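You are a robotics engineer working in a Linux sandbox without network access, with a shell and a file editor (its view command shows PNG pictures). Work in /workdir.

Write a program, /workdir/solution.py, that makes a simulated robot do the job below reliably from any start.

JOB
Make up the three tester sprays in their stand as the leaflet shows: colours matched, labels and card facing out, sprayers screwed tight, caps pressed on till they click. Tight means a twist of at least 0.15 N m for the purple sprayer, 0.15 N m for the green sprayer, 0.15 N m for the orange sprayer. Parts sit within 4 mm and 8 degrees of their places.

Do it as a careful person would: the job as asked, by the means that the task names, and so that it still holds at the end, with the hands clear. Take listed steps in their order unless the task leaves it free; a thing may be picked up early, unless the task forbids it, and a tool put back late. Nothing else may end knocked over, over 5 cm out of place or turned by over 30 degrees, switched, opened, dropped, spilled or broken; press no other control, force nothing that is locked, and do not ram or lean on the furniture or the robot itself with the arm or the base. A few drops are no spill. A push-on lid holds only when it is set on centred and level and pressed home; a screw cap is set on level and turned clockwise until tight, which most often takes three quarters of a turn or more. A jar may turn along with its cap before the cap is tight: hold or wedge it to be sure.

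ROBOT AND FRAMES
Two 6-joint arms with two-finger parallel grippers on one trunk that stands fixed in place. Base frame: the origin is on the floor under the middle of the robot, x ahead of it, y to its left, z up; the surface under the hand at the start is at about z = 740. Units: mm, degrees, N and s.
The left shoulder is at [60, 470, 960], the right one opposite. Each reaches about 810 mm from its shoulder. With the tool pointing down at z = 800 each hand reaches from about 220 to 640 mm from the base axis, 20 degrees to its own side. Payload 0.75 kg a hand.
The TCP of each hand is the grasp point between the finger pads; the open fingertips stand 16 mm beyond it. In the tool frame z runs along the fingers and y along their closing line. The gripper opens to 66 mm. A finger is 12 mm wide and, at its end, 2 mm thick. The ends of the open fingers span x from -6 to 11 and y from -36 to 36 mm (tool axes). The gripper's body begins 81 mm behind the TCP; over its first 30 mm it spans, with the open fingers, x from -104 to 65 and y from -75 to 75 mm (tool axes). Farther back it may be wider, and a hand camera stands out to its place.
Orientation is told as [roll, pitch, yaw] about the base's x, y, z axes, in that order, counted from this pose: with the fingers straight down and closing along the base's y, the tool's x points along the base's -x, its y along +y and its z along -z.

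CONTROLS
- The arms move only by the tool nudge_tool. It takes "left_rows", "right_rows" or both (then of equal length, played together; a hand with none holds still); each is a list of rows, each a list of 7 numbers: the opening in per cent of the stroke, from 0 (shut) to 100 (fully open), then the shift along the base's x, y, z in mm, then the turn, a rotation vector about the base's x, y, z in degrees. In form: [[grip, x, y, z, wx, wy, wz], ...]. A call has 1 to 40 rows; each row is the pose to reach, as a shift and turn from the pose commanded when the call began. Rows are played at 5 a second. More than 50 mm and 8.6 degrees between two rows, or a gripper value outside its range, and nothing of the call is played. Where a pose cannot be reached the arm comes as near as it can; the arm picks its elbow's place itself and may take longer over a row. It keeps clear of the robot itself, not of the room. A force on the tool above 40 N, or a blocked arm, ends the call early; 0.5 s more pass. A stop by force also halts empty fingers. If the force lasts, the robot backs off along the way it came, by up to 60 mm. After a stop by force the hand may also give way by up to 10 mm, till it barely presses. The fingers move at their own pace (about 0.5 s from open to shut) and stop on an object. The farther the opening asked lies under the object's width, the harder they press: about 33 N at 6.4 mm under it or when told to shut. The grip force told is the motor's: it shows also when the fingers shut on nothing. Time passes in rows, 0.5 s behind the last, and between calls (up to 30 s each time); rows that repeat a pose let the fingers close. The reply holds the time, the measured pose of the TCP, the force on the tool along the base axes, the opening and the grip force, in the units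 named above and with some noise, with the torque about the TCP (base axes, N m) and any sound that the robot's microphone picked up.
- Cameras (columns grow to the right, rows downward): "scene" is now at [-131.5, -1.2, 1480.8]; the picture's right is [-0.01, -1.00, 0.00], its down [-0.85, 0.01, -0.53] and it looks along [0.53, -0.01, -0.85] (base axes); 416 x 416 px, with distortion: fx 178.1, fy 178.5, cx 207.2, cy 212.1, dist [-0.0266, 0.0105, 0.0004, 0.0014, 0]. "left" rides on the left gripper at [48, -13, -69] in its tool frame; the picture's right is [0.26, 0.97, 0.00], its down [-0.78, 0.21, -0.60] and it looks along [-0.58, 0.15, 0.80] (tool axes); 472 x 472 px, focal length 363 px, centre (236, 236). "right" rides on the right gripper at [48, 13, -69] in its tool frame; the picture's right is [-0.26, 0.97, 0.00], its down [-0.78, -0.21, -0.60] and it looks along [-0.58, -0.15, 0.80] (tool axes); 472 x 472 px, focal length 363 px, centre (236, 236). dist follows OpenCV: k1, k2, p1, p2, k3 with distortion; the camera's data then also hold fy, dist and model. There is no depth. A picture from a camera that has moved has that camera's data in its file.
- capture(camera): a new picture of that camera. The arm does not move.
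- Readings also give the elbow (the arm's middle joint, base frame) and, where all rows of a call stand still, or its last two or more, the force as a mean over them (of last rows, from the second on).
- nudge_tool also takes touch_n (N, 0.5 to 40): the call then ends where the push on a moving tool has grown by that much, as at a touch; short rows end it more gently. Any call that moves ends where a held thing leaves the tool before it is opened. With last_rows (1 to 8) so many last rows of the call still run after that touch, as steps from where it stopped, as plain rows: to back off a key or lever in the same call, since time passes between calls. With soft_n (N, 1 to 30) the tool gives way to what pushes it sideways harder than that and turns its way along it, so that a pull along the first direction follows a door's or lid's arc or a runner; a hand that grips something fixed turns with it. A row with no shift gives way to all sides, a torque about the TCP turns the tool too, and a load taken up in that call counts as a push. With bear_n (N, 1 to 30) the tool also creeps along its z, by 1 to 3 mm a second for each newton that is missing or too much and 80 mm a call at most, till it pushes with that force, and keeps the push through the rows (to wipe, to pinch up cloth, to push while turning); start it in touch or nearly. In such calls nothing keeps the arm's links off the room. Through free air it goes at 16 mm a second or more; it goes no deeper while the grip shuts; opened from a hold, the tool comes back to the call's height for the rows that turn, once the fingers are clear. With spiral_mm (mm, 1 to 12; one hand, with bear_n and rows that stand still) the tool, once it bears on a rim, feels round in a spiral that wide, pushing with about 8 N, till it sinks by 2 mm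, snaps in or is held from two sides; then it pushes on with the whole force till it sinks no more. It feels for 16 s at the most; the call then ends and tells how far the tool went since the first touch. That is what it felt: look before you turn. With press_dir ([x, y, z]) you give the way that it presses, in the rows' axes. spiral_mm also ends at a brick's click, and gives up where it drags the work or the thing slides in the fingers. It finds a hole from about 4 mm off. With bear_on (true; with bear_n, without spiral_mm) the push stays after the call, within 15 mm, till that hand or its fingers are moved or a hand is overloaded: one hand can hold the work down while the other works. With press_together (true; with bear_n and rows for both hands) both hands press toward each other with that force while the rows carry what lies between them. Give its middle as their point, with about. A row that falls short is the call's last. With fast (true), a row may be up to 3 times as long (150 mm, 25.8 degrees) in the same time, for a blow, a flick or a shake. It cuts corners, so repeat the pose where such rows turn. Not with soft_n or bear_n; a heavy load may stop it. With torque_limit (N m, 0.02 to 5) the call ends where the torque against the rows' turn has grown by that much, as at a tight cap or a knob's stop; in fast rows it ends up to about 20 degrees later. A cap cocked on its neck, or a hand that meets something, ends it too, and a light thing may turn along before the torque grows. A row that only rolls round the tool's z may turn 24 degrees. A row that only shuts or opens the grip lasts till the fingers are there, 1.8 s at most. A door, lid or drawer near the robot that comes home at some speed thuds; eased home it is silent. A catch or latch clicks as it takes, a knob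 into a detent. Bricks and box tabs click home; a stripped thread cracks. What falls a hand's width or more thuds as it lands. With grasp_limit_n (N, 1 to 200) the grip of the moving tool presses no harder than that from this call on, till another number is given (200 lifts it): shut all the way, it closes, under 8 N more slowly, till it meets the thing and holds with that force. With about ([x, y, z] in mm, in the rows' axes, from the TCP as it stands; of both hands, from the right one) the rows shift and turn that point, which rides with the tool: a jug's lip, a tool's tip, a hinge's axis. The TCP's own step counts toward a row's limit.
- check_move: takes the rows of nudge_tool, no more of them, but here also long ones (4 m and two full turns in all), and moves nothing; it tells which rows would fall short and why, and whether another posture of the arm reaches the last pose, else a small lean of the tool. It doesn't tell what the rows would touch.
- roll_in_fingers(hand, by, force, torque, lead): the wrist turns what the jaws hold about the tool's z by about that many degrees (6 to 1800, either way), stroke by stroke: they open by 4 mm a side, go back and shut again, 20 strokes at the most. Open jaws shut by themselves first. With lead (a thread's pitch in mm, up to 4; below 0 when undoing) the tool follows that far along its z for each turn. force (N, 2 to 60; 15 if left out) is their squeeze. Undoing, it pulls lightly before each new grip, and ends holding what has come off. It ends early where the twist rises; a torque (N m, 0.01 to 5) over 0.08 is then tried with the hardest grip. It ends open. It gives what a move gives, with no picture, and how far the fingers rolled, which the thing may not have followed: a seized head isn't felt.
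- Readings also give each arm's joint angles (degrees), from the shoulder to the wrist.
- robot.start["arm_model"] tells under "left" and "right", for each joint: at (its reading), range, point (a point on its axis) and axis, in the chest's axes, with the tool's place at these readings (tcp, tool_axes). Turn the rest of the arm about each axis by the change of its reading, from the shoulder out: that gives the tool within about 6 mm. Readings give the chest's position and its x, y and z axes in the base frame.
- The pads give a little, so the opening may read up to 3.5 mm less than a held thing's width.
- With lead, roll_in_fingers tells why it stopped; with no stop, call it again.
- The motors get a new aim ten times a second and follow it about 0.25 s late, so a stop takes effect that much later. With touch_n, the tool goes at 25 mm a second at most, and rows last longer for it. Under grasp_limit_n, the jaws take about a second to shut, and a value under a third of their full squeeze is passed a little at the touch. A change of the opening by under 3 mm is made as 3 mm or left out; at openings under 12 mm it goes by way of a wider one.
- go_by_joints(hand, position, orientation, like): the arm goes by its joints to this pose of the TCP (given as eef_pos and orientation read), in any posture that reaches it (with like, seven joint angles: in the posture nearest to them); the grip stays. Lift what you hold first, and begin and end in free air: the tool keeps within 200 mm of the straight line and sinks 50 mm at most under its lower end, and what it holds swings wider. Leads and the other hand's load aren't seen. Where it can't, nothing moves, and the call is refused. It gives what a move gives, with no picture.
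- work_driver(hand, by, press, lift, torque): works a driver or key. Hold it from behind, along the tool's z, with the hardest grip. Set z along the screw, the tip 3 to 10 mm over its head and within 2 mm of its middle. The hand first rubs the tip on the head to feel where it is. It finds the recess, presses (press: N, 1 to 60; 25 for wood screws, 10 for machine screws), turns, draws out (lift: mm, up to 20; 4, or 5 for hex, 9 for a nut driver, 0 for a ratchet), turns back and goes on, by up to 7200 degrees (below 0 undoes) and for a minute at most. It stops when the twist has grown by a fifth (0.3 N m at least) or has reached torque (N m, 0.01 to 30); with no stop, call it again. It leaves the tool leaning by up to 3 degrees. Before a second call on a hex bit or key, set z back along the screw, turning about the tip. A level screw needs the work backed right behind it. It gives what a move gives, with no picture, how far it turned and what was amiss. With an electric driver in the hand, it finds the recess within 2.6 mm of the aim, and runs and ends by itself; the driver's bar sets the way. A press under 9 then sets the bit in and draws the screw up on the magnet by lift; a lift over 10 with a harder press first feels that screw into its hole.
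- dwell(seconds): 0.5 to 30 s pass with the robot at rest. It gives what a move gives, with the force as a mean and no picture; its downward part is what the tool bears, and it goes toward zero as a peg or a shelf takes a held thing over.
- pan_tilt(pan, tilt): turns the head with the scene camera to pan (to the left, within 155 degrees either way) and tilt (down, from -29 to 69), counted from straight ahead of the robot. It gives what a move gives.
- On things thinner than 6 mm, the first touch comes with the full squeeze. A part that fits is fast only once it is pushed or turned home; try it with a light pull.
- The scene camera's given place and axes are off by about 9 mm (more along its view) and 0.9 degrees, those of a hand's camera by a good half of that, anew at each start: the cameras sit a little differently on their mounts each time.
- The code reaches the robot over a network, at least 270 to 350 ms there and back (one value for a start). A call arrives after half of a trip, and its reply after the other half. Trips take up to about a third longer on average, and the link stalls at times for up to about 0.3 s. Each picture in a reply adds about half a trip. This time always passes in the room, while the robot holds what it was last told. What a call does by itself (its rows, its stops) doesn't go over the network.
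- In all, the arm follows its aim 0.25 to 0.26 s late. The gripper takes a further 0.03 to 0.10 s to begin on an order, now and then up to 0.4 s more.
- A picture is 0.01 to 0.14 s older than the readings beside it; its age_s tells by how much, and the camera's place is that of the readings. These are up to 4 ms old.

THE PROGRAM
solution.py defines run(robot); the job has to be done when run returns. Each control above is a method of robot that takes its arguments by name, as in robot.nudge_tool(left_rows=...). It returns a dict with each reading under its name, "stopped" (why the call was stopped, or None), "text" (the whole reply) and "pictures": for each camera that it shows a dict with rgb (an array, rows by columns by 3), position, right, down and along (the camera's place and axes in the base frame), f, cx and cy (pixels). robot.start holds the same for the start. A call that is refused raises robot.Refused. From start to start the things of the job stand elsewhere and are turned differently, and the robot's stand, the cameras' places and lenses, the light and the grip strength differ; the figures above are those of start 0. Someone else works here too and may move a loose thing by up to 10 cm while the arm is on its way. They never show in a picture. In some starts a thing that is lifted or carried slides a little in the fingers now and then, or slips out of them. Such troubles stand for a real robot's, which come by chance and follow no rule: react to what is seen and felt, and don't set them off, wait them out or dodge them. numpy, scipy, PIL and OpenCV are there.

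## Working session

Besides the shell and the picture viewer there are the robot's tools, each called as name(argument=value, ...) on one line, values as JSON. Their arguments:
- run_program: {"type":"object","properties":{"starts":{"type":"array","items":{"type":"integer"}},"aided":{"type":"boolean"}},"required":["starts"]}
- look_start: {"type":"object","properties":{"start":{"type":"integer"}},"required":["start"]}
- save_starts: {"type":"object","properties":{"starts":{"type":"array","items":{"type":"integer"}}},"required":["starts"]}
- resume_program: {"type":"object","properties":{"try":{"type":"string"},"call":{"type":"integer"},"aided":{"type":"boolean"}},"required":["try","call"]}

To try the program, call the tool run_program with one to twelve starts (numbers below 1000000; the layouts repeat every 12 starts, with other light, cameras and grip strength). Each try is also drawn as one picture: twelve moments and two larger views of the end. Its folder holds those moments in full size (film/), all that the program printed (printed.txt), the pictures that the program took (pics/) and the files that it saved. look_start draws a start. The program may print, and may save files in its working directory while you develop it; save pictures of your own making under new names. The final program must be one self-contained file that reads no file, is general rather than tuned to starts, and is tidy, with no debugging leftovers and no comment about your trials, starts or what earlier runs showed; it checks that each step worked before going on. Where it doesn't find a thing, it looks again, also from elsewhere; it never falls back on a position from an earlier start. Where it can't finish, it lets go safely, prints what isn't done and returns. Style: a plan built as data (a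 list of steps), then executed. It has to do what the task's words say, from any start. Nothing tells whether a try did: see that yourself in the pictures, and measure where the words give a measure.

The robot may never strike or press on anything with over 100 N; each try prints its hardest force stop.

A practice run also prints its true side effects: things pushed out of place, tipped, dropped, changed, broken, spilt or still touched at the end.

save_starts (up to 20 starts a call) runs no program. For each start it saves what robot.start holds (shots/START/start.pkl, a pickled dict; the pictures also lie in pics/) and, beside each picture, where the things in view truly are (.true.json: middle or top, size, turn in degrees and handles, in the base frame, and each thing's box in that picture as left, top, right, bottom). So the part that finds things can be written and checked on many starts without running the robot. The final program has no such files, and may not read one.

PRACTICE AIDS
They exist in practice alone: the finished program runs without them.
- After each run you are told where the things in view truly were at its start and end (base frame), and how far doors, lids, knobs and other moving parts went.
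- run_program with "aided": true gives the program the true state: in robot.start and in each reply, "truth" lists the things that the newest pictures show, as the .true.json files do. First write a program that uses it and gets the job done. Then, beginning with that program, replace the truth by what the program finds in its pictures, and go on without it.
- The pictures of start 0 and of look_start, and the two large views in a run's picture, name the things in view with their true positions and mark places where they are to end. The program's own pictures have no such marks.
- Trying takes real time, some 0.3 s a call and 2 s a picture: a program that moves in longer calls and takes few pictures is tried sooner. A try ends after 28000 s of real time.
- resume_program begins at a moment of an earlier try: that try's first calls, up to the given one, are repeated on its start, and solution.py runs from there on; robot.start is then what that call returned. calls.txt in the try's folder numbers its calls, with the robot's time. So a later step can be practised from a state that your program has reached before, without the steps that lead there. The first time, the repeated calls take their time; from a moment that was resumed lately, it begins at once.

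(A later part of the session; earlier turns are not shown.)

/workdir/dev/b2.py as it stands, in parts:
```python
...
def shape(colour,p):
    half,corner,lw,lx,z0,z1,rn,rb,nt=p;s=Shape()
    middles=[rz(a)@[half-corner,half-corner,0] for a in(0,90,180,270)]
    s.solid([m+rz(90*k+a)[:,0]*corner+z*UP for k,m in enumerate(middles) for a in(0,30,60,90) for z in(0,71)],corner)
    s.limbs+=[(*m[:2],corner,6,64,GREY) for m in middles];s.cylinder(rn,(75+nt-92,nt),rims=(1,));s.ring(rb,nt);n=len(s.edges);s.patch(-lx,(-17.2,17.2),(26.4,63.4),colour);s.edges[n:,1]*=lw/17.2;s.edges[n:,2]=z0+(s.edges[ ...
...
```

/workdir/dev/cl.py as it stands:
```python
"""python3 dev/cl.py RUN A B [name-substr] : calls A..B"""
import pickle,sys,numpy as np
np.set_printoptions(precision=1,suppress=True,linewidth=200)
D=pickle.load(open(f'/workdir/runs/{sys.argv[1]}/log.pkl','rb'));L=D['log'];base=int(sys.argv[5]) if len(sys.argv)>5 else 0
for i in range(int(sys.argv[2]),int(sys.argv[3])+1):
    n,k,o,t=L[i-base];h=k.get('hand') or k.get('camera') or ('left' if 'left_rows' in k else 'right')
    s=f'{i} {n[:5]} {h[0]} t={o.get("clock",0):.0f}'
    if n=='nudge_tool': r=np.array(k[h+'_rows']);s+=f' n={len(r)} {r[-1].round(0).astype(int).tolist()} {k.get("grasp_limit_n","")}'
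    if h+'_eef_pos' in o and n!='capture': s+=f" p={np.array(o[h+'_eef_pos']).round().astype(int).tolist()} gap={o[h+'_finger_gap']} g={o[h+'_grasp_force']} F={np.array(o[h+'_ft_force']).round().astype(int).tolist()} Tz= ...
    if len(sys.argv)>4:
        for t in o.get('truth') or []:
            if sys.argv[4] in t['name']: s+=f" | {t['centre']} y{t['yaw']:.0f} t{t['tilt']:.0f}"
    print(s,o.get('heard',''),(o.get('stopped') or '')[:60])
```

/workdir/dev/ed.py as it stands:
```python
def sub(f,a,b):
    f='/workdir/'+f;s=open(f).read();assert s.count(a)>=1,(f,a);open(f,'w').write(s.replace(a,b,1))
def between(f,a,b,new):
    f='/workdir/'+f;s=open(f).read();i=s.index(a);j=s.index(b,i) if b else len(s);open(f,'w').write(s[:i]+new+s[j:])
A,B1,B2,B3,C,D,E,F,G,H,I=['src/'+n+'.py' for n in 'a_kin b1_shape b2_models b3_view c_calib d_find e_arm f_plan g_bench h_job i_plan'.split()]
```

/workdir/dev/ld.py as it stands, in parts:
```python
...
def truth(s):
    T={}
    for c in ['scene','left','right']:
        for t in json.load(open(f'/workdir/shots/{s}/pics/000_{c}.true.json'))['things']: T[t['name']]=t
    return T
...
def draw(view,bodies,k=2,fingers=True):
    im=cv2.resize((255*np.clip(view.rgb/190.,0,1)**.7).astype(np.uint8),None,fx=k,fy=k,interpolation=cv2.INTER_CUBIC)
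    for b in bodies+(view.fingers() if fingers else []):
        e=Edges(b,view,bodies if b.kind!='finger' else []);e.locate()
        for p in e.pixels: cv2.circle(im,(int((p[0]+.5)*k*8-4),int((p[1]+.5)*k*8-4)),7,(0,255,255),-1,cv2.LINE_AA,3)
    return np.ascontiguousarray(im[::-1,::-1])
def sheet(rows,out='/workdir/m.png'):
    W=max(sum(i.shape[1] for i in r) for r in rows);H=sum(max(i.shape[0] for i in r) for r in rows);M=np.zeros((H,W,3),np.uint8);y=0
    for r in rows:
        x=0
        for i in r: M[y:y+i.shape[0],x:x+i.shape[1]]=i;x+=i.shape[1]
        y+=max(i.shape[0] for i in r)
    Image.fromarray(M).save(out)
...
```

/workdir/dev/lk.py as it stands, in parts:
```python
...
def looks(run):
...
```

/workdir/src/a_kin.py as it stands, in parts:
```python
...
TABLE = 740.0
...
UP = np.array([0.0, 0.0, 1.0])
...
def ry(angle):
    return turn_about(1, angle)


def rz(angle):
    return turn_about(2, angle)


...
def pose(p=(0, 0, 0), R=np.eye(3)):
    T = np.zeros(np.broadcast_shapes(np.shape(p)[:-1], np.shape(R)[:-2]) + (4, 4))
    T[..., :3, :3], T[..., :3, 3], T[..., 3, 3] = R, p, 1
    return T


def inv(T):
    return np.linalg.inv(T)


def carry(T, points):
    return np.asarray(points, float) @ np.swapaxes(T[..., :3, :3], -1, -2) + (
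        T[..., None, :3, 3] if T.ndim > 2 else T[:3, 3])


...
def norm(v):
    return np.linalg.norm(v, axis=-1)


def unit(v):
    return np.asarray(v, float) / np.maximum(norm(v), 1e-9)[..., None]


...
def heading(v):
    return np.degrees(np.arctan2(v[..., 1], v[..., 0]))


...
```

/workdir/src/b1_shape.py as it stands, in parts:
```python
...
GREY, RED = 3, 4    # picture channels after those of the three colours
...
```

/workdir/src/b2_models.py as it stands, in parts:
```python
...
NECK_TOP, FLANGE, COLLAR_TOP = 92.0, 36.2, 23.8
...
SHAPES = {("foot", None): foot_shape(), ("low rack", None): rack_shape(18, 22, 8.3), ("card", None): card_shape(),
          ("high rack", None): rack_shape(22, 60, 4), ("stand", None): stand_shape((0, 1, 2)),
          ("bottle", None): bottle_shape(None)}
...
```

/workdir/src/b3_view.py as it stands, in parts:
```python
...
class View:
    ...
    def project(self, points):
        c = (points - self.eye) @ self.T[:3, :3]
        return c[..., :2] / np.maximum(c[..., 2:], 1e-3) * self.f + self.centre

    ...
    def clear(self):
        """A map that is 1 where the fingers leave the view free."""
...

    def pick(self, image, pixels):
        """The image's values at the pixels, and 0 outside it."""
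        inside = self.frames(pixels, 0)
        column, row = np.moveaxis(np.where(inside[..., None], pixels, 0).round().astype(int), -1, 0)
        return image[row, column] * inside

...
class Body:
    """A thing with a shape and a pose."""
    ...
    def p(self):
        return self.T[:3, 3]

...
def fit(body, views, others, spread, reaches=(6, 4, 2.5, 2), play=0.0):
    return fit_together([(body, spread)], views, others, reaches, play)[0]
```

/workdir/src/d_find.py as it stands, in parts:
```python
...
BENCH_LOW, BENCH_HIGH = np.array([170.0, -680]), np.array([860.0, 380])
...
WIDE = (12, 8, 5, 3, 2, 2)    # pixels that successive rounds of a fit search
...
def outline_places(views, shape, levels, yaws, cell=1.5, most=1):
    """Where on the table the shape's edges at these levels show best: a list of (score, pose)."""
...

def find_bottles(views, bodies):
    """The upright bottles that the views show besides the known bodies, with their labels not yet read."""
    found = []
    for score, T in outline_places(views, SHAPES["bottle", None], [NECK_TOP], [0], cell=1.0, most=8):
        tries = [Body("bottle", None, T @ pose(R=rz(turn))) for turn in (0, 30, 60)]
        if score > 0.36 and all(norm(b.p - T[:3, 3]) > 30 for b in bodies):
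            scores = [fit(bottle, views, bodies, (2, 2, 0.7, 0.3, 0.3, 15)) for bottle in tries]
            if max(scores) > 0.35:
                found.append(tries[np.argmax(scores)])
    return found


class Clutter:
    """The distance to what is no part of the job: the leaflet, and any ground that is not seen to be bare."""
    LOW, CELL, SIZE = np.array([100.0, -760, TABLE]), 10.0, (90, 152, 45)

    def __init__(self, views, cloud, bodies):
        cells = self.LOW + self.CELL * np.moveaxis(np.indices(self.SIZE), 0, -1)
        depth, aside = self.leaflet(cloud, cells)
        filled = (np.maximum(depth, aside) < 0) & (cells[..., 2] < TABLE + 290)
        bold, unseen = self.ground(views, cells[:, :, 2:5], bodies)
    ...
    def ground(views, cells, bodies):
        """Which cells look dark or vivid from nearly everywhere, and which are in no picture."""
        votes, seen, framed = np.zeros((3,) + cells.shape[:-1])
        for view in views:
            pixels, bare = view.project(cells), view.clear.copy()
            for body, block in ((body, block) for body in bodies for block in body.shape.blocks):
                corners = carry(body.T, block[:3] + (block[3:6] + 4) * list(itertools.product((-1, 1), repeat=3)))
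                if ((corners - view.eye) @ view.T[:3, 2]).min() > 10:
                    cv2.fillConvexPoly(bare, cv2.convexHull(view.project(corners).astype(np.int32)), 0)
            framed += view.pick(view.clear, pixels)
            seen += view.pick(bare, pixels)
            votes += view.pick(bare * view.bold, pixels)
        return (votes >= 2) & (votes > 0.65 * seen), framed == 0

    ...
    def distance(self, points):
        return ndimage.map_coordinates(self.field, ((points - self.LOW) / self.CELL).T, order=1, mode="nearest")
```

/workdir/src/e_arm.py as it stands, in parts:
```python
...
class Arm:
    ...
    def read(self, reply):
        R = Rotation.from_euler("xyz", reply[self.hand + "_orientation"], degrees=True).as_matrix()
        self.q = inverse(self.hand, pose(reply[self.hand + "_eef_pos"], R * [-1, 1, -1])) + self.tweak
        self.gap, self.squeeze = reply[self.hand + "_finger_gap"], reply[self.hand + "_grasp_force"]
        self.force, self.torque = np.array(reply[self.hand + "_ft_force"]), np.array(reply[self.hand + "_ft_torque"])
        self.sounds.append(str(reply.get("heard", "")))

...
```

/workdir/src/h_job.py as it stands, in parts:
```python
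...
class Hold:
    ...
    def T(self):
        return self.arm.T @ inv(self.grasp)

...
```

View /workdir/m.png

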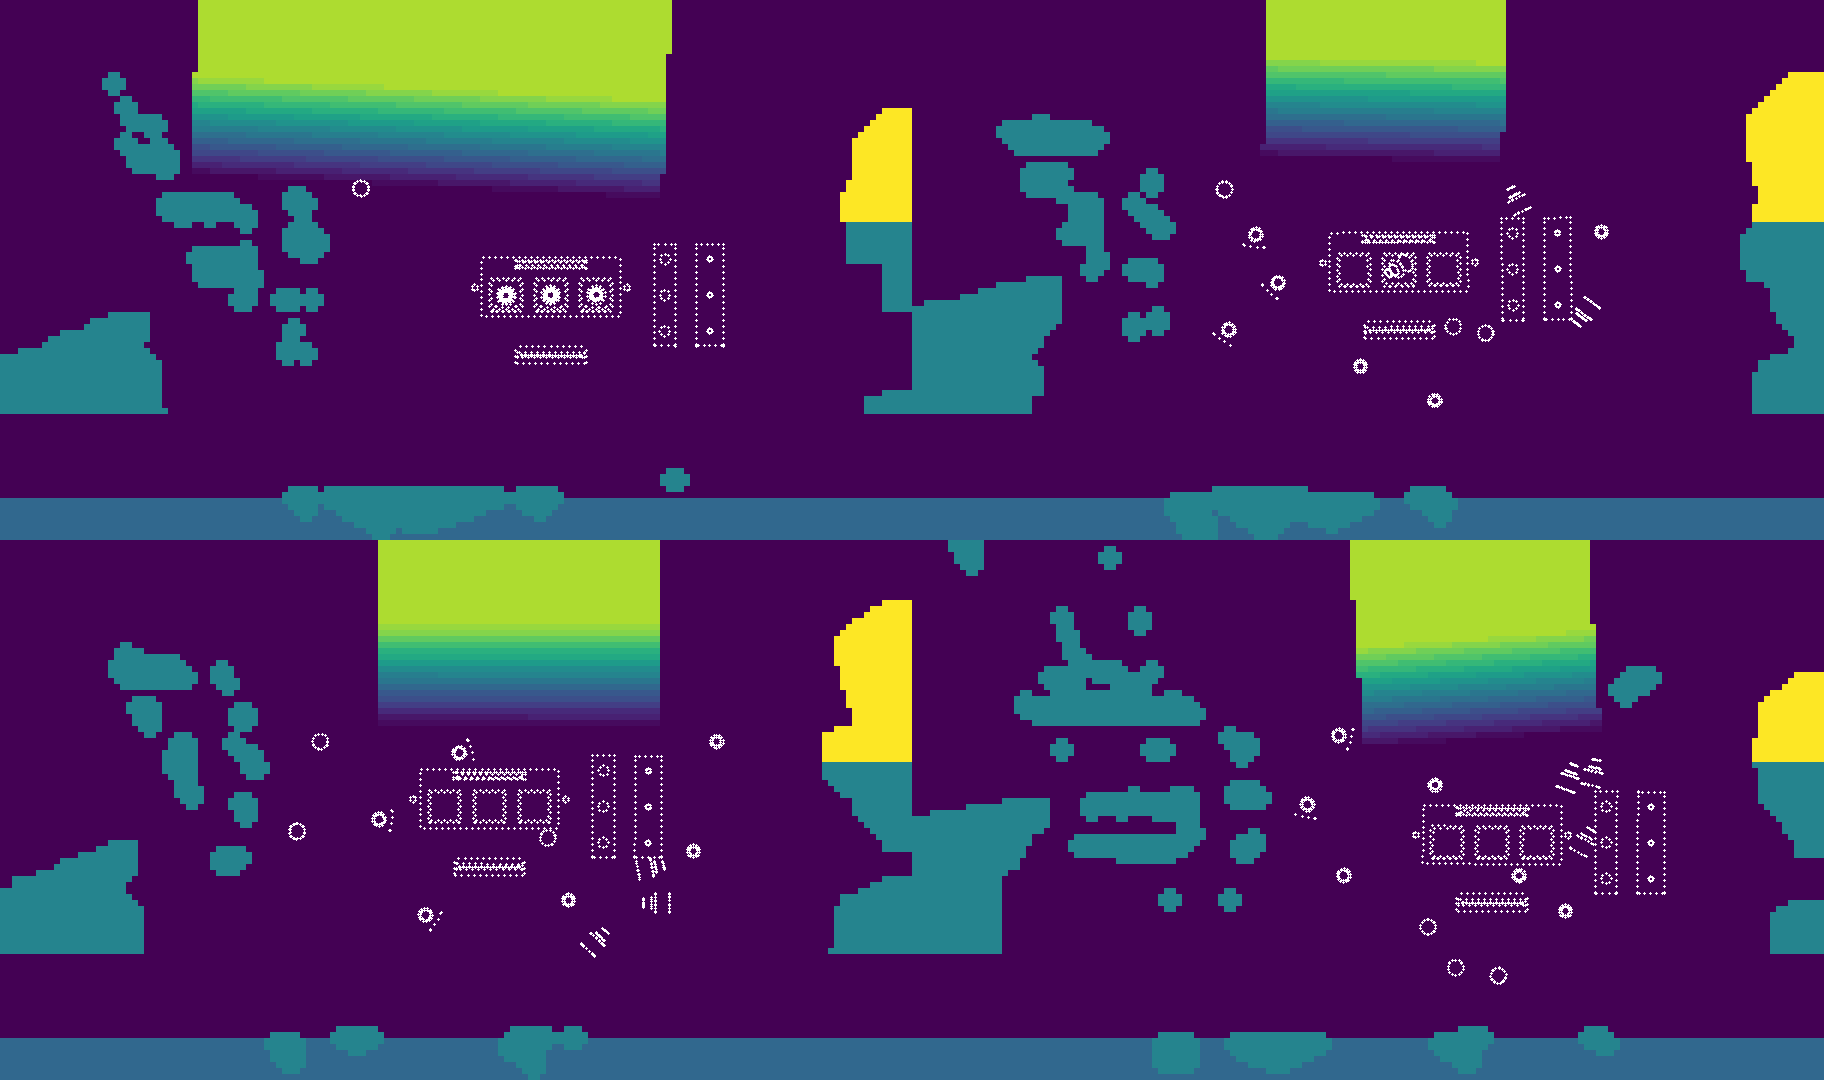

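```bash
cd /workdir
cat > t.py <<'EOF'
exec(open('dev/ed.py').read())
between(D,'def find_bottles(views, bodies):','class Clutter:','''def standing_bottles(views, bodies):
    """Poses at which the views may show an upright bottle."""
    places = outline_places(views, SHAPES["bottle", None], [NECK_TOP], [0], cell=1.0, most=8)
    return [T @ pose(R=rz(turn)) for score, T in places for turn in (0, 30, 60) if score > 0.36]


def lying_outline(middles, eye, yaw):
    """For bottles that lie at these places: points of the outline seen from eye, and its normals there."""
    ahead, aside, rays = rz(yaw)[:, 0], rz(yaw)[:, 1], unit(middles - eye)
    lines = [(ahead, side, (-26, -17, -8, 0, 8, 17, 26), [0, 12.3, 12.3], 8.7) for side in (-1, 1)]
    lines += [(ahead, side, (47, 54), [0, 0, 0], 11.3) for side in (-1, 1)]
    lines += [(across, 0, (-10, 0, 10), [26.3, 12.3, 12.3], 8.7) for across in (aside, UP)]
    for way, side, stops, halves, radius in lines:
        normals = unit(np.cross(way, rays))
        normals *= side or -np.sign(normals @ ahead)[:, None]
        touch = middles + radius * normals + (np.sign((normals @ rz(yaw)).round(6)) * halves) @ rz(yaw).T
        yield touch + np.multiply.outer(stops, way)[:, None], normals


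def lying_bottles(views, bodies, cell=4.0):
    """Poses at which the views may show a bottle on its side."""
    grid = np.stack(np.meshgrid(*map(np.arange, BENCH_LOW, BENCH_HIGH, (cell, cell)), [TABLE + 21]), -1)[:, :, 0]
    yaws, count = np.arange(0, 360, 9.0), np.zeros(grid.shape[:2])
    scores = np.zeros((len(yaws), *count.shape), np.float32)
    for view in views:
        grey, bare = view.channels[GREY] / np.float32(1000), cv2.erode(view.bare(bodies, 1), np.ones((7, 7)))
        slope = cv2.Sobel(grey, -1, 1, 0) + 1j * cv2.Sobel(grey, -1, 0, 1)
        field = ndimage.gaussian_filter(bare * slope ** 2 / (abs(slope) ** 2 + 0.12 ** 2), 2)
        seen = (view.pick(bare, view.project(grid)) > 0) & (norm(grid - view.eye) < 430)
        count += seen
        for yaw, score in zip(yaws, scores):
            for points, normals in lying_outline(grid[seen], view.eye, yaw):
                turn = unit(normals @ view.T[:3, :2]) @ [1, -1j]
                score[seen] += (view.pick(field, view.project(points)).sum(0) * turn ** 2).real
    best = scores.max(0) / (count + 1) * (count > 1)
    peaks = np.argwhere((best == ndimage.maximum_filter(best, 5)) & (best > 0))
    return [pose(grid[r, c], rz(yaws[scores[:, r, c].argmax()] + turn) @ ry(90)) @ pose(-35 * UP)
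            for r, c in sorted(peaks, key=lambda peak: -best[tuple(peak)])[:8] for turn in (0, 180)]


def find_bottles(views, bodies, places):
    """The bottles that the views show at some of these poses: (score, bottle), best first, with the labels not yet read."""
    bottles = [Body("bottle", None, T) for T in places]
    bottles = [bottle for bottle in bottles if all(b.shape.distance(carry(inv(b.T), [bottle.core]))[0] > 12 for b in bodies)]
    scores = [fit(bottle, views, bodies, (3, 3, 0.7, 0.3, 0.3, 15), WIDE[1:]) for bottle in bottles]
    found = []
    for score, bottle in sorted(zip(scores, bottles), key=lambda pair: -pair[0]):
        if all(norm(b.core - bottle.core) > 36 for _, b in found):
            found.append((score, bottle))
    return found


''')
sub(B3,'''    def pick(self, image, pixels):''','''    def bare(self, bodies, margin):
        """A map that is 1 where neither the fingers nor the bodies, grown by the margin, cover the picture."""
        bare = self.clear.copy()
        for body, block in ((body, block) for body in bodies for block in body.shape.blocks):
            corners = carry(body.T, block[:3] + (block[3:6] + margin) * list(itertools.product((-1, 1), repeat=3)))
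            if ((corners - self.eye) @ self.T[:3, 2]).min() > 10:
                cv2.fillConvexPoly(bare, cv2.convexHull(self.project(corners).astype(np.int32)), 0)
        return bare

    def pick(self, image, pixels):''')
between(D,'            pixels, bare = view.project(cells), view.clear.copy()','            framed +=','''            pixels, bare = view.project(cells), view.bare(bodies, 4)
''')
EOF
python3 t.py; cat > dev/tly.py <<'EOF'
exec(open('/workdir/dev/lk.py').read().split("if __name__")[0])
def note(*a,**k): pass
CASES=(('019_start73',152,165,1),('019_start74',176,188,1),('019_start79',205,224,2),('019_start81',191,203,2))
def case(r,a,b,col):
    L=looks(r);V=[L[c] for c in L.calls if a<=c<=b];B=V[-1].bodies;t=next(v.truth['bottle',col] for v in V[::-1] if ('bottle',col) in v.truth)
    return V,[x for x in B if not(x.kind=='bottle' and x.colour==col)],t
if __name__=='__main__':
  ims=[]
  for c in CASES:
    V,B,t=case(*c);print(c,len(V),t['centre'],t['yaw'])
    for name,W in (('all',V),('far',V[-3:])):
        t0=time.time();P=lying_bottles(W,B);t1=time.time();F=find_bottles(W,B,P);print(' ',name,'%.1f %.1f'%(t1-t0,time.time()-t1),[round(norm(carry(T,46*UP)-t['centre'])) for T in P[::2]],[(round(s,2),round(norm(b.middle-t['centre'])),round(heading(b.axis))) for s,b in F[:4]])
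        if name=='all': ims.append([draw(v,[F[0][1]],1,False) for v in V[-4:]])
    print('   standing',[(round(s,2),b.p.round()) for s,b in find_bottles(V,B,standing_bottles(V,B))])
  sheet(ims)
EOF
python3 dev/tly.py
```

```text
('019_start73', 152, 165, 1) 6 [435.0, 309.0, 760.0] 82.0
  all 2.5 1.1 [6, 208, 164, 207, 178, 203, 70, 91] [(np.float64(0.58), 8, 118), (np.float64(0.48), 176, 59), (np.float64(0.4), 227, 43), (np.float64(0.35), 112, 74)]
  far 1.4 0.7 [6, 45, 133, 121, 44, 43, 71, 76] [(np.float64(0.7), 7, 117), (np.float64(0.27), 89, 79), (np.float64(0.2), 115, 159), (np.float64(0.15), 46, 115)]
   standing []
('019_start74', 176, 188, 1) 6 [405.0, 63.0, 760.0] -6.0
  all 3.0 1.0 [7, 7, 41, 262, 235, 270, 238, 245] [(np.float64(0.6), 8, 84), (np.float64(0.18), 244, 82), (np.float64(0.17), 232, 84), (np.float64(0.16), 40, 95)]
  far 1.3 0.7 [10, 6, 55, 49, 51, 171, 26, 49] [(np.float64(0.56), 7, 84), (np.float64(0.22), 56, -95), (np.float64(0.18), 167, 88), (np.float64(0.18), 50, 84)]
   standing []
('019_start79', 205, 224, 2) 7 [281.0, 102.0, 760.0] 50.0
  all 3.3 1.3 [7, 41, 50, 41, 207, 85, 37, 240] [(np.float64(0.42), 2, 89), (np.float64(0.33), 238, -90), (np.float64(0.16), 44, 90), (np.float64(0.05), 42, -94)]
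  far 1.6 0.9 [13, 85, 155, 142, 127, 47, 41, 32] [(np.float64(0.31), 127, 90), (np.float64(0.29), 178, -90), (np.float64(0.19), 15, 83), (np.float64(0.16), 17, -90)]
   standing []
('019_start81', 191, 203, 2) 6 [411.0, -20.0, 760.0] -7.0
  all 2.8 0.8 [10, 275, 269, 293, 222, 236, 245, 274] [(np.float64(0.74), 7, -98), (np.float64(0.35), 230, -91), (np.float64(0.32), 308, 89), (np.float64(0.27), 246, 89)]
  far 1.4 0.6 [7, 47, 241, 215, 241, 58, 213, 214] [(np.float64(0.73), 7, -98), (np.float64(0.21), 222, -89), (np.float64(0.14), 215, 89), (np.float64(0.12), 65, -97)]
   standing []
```

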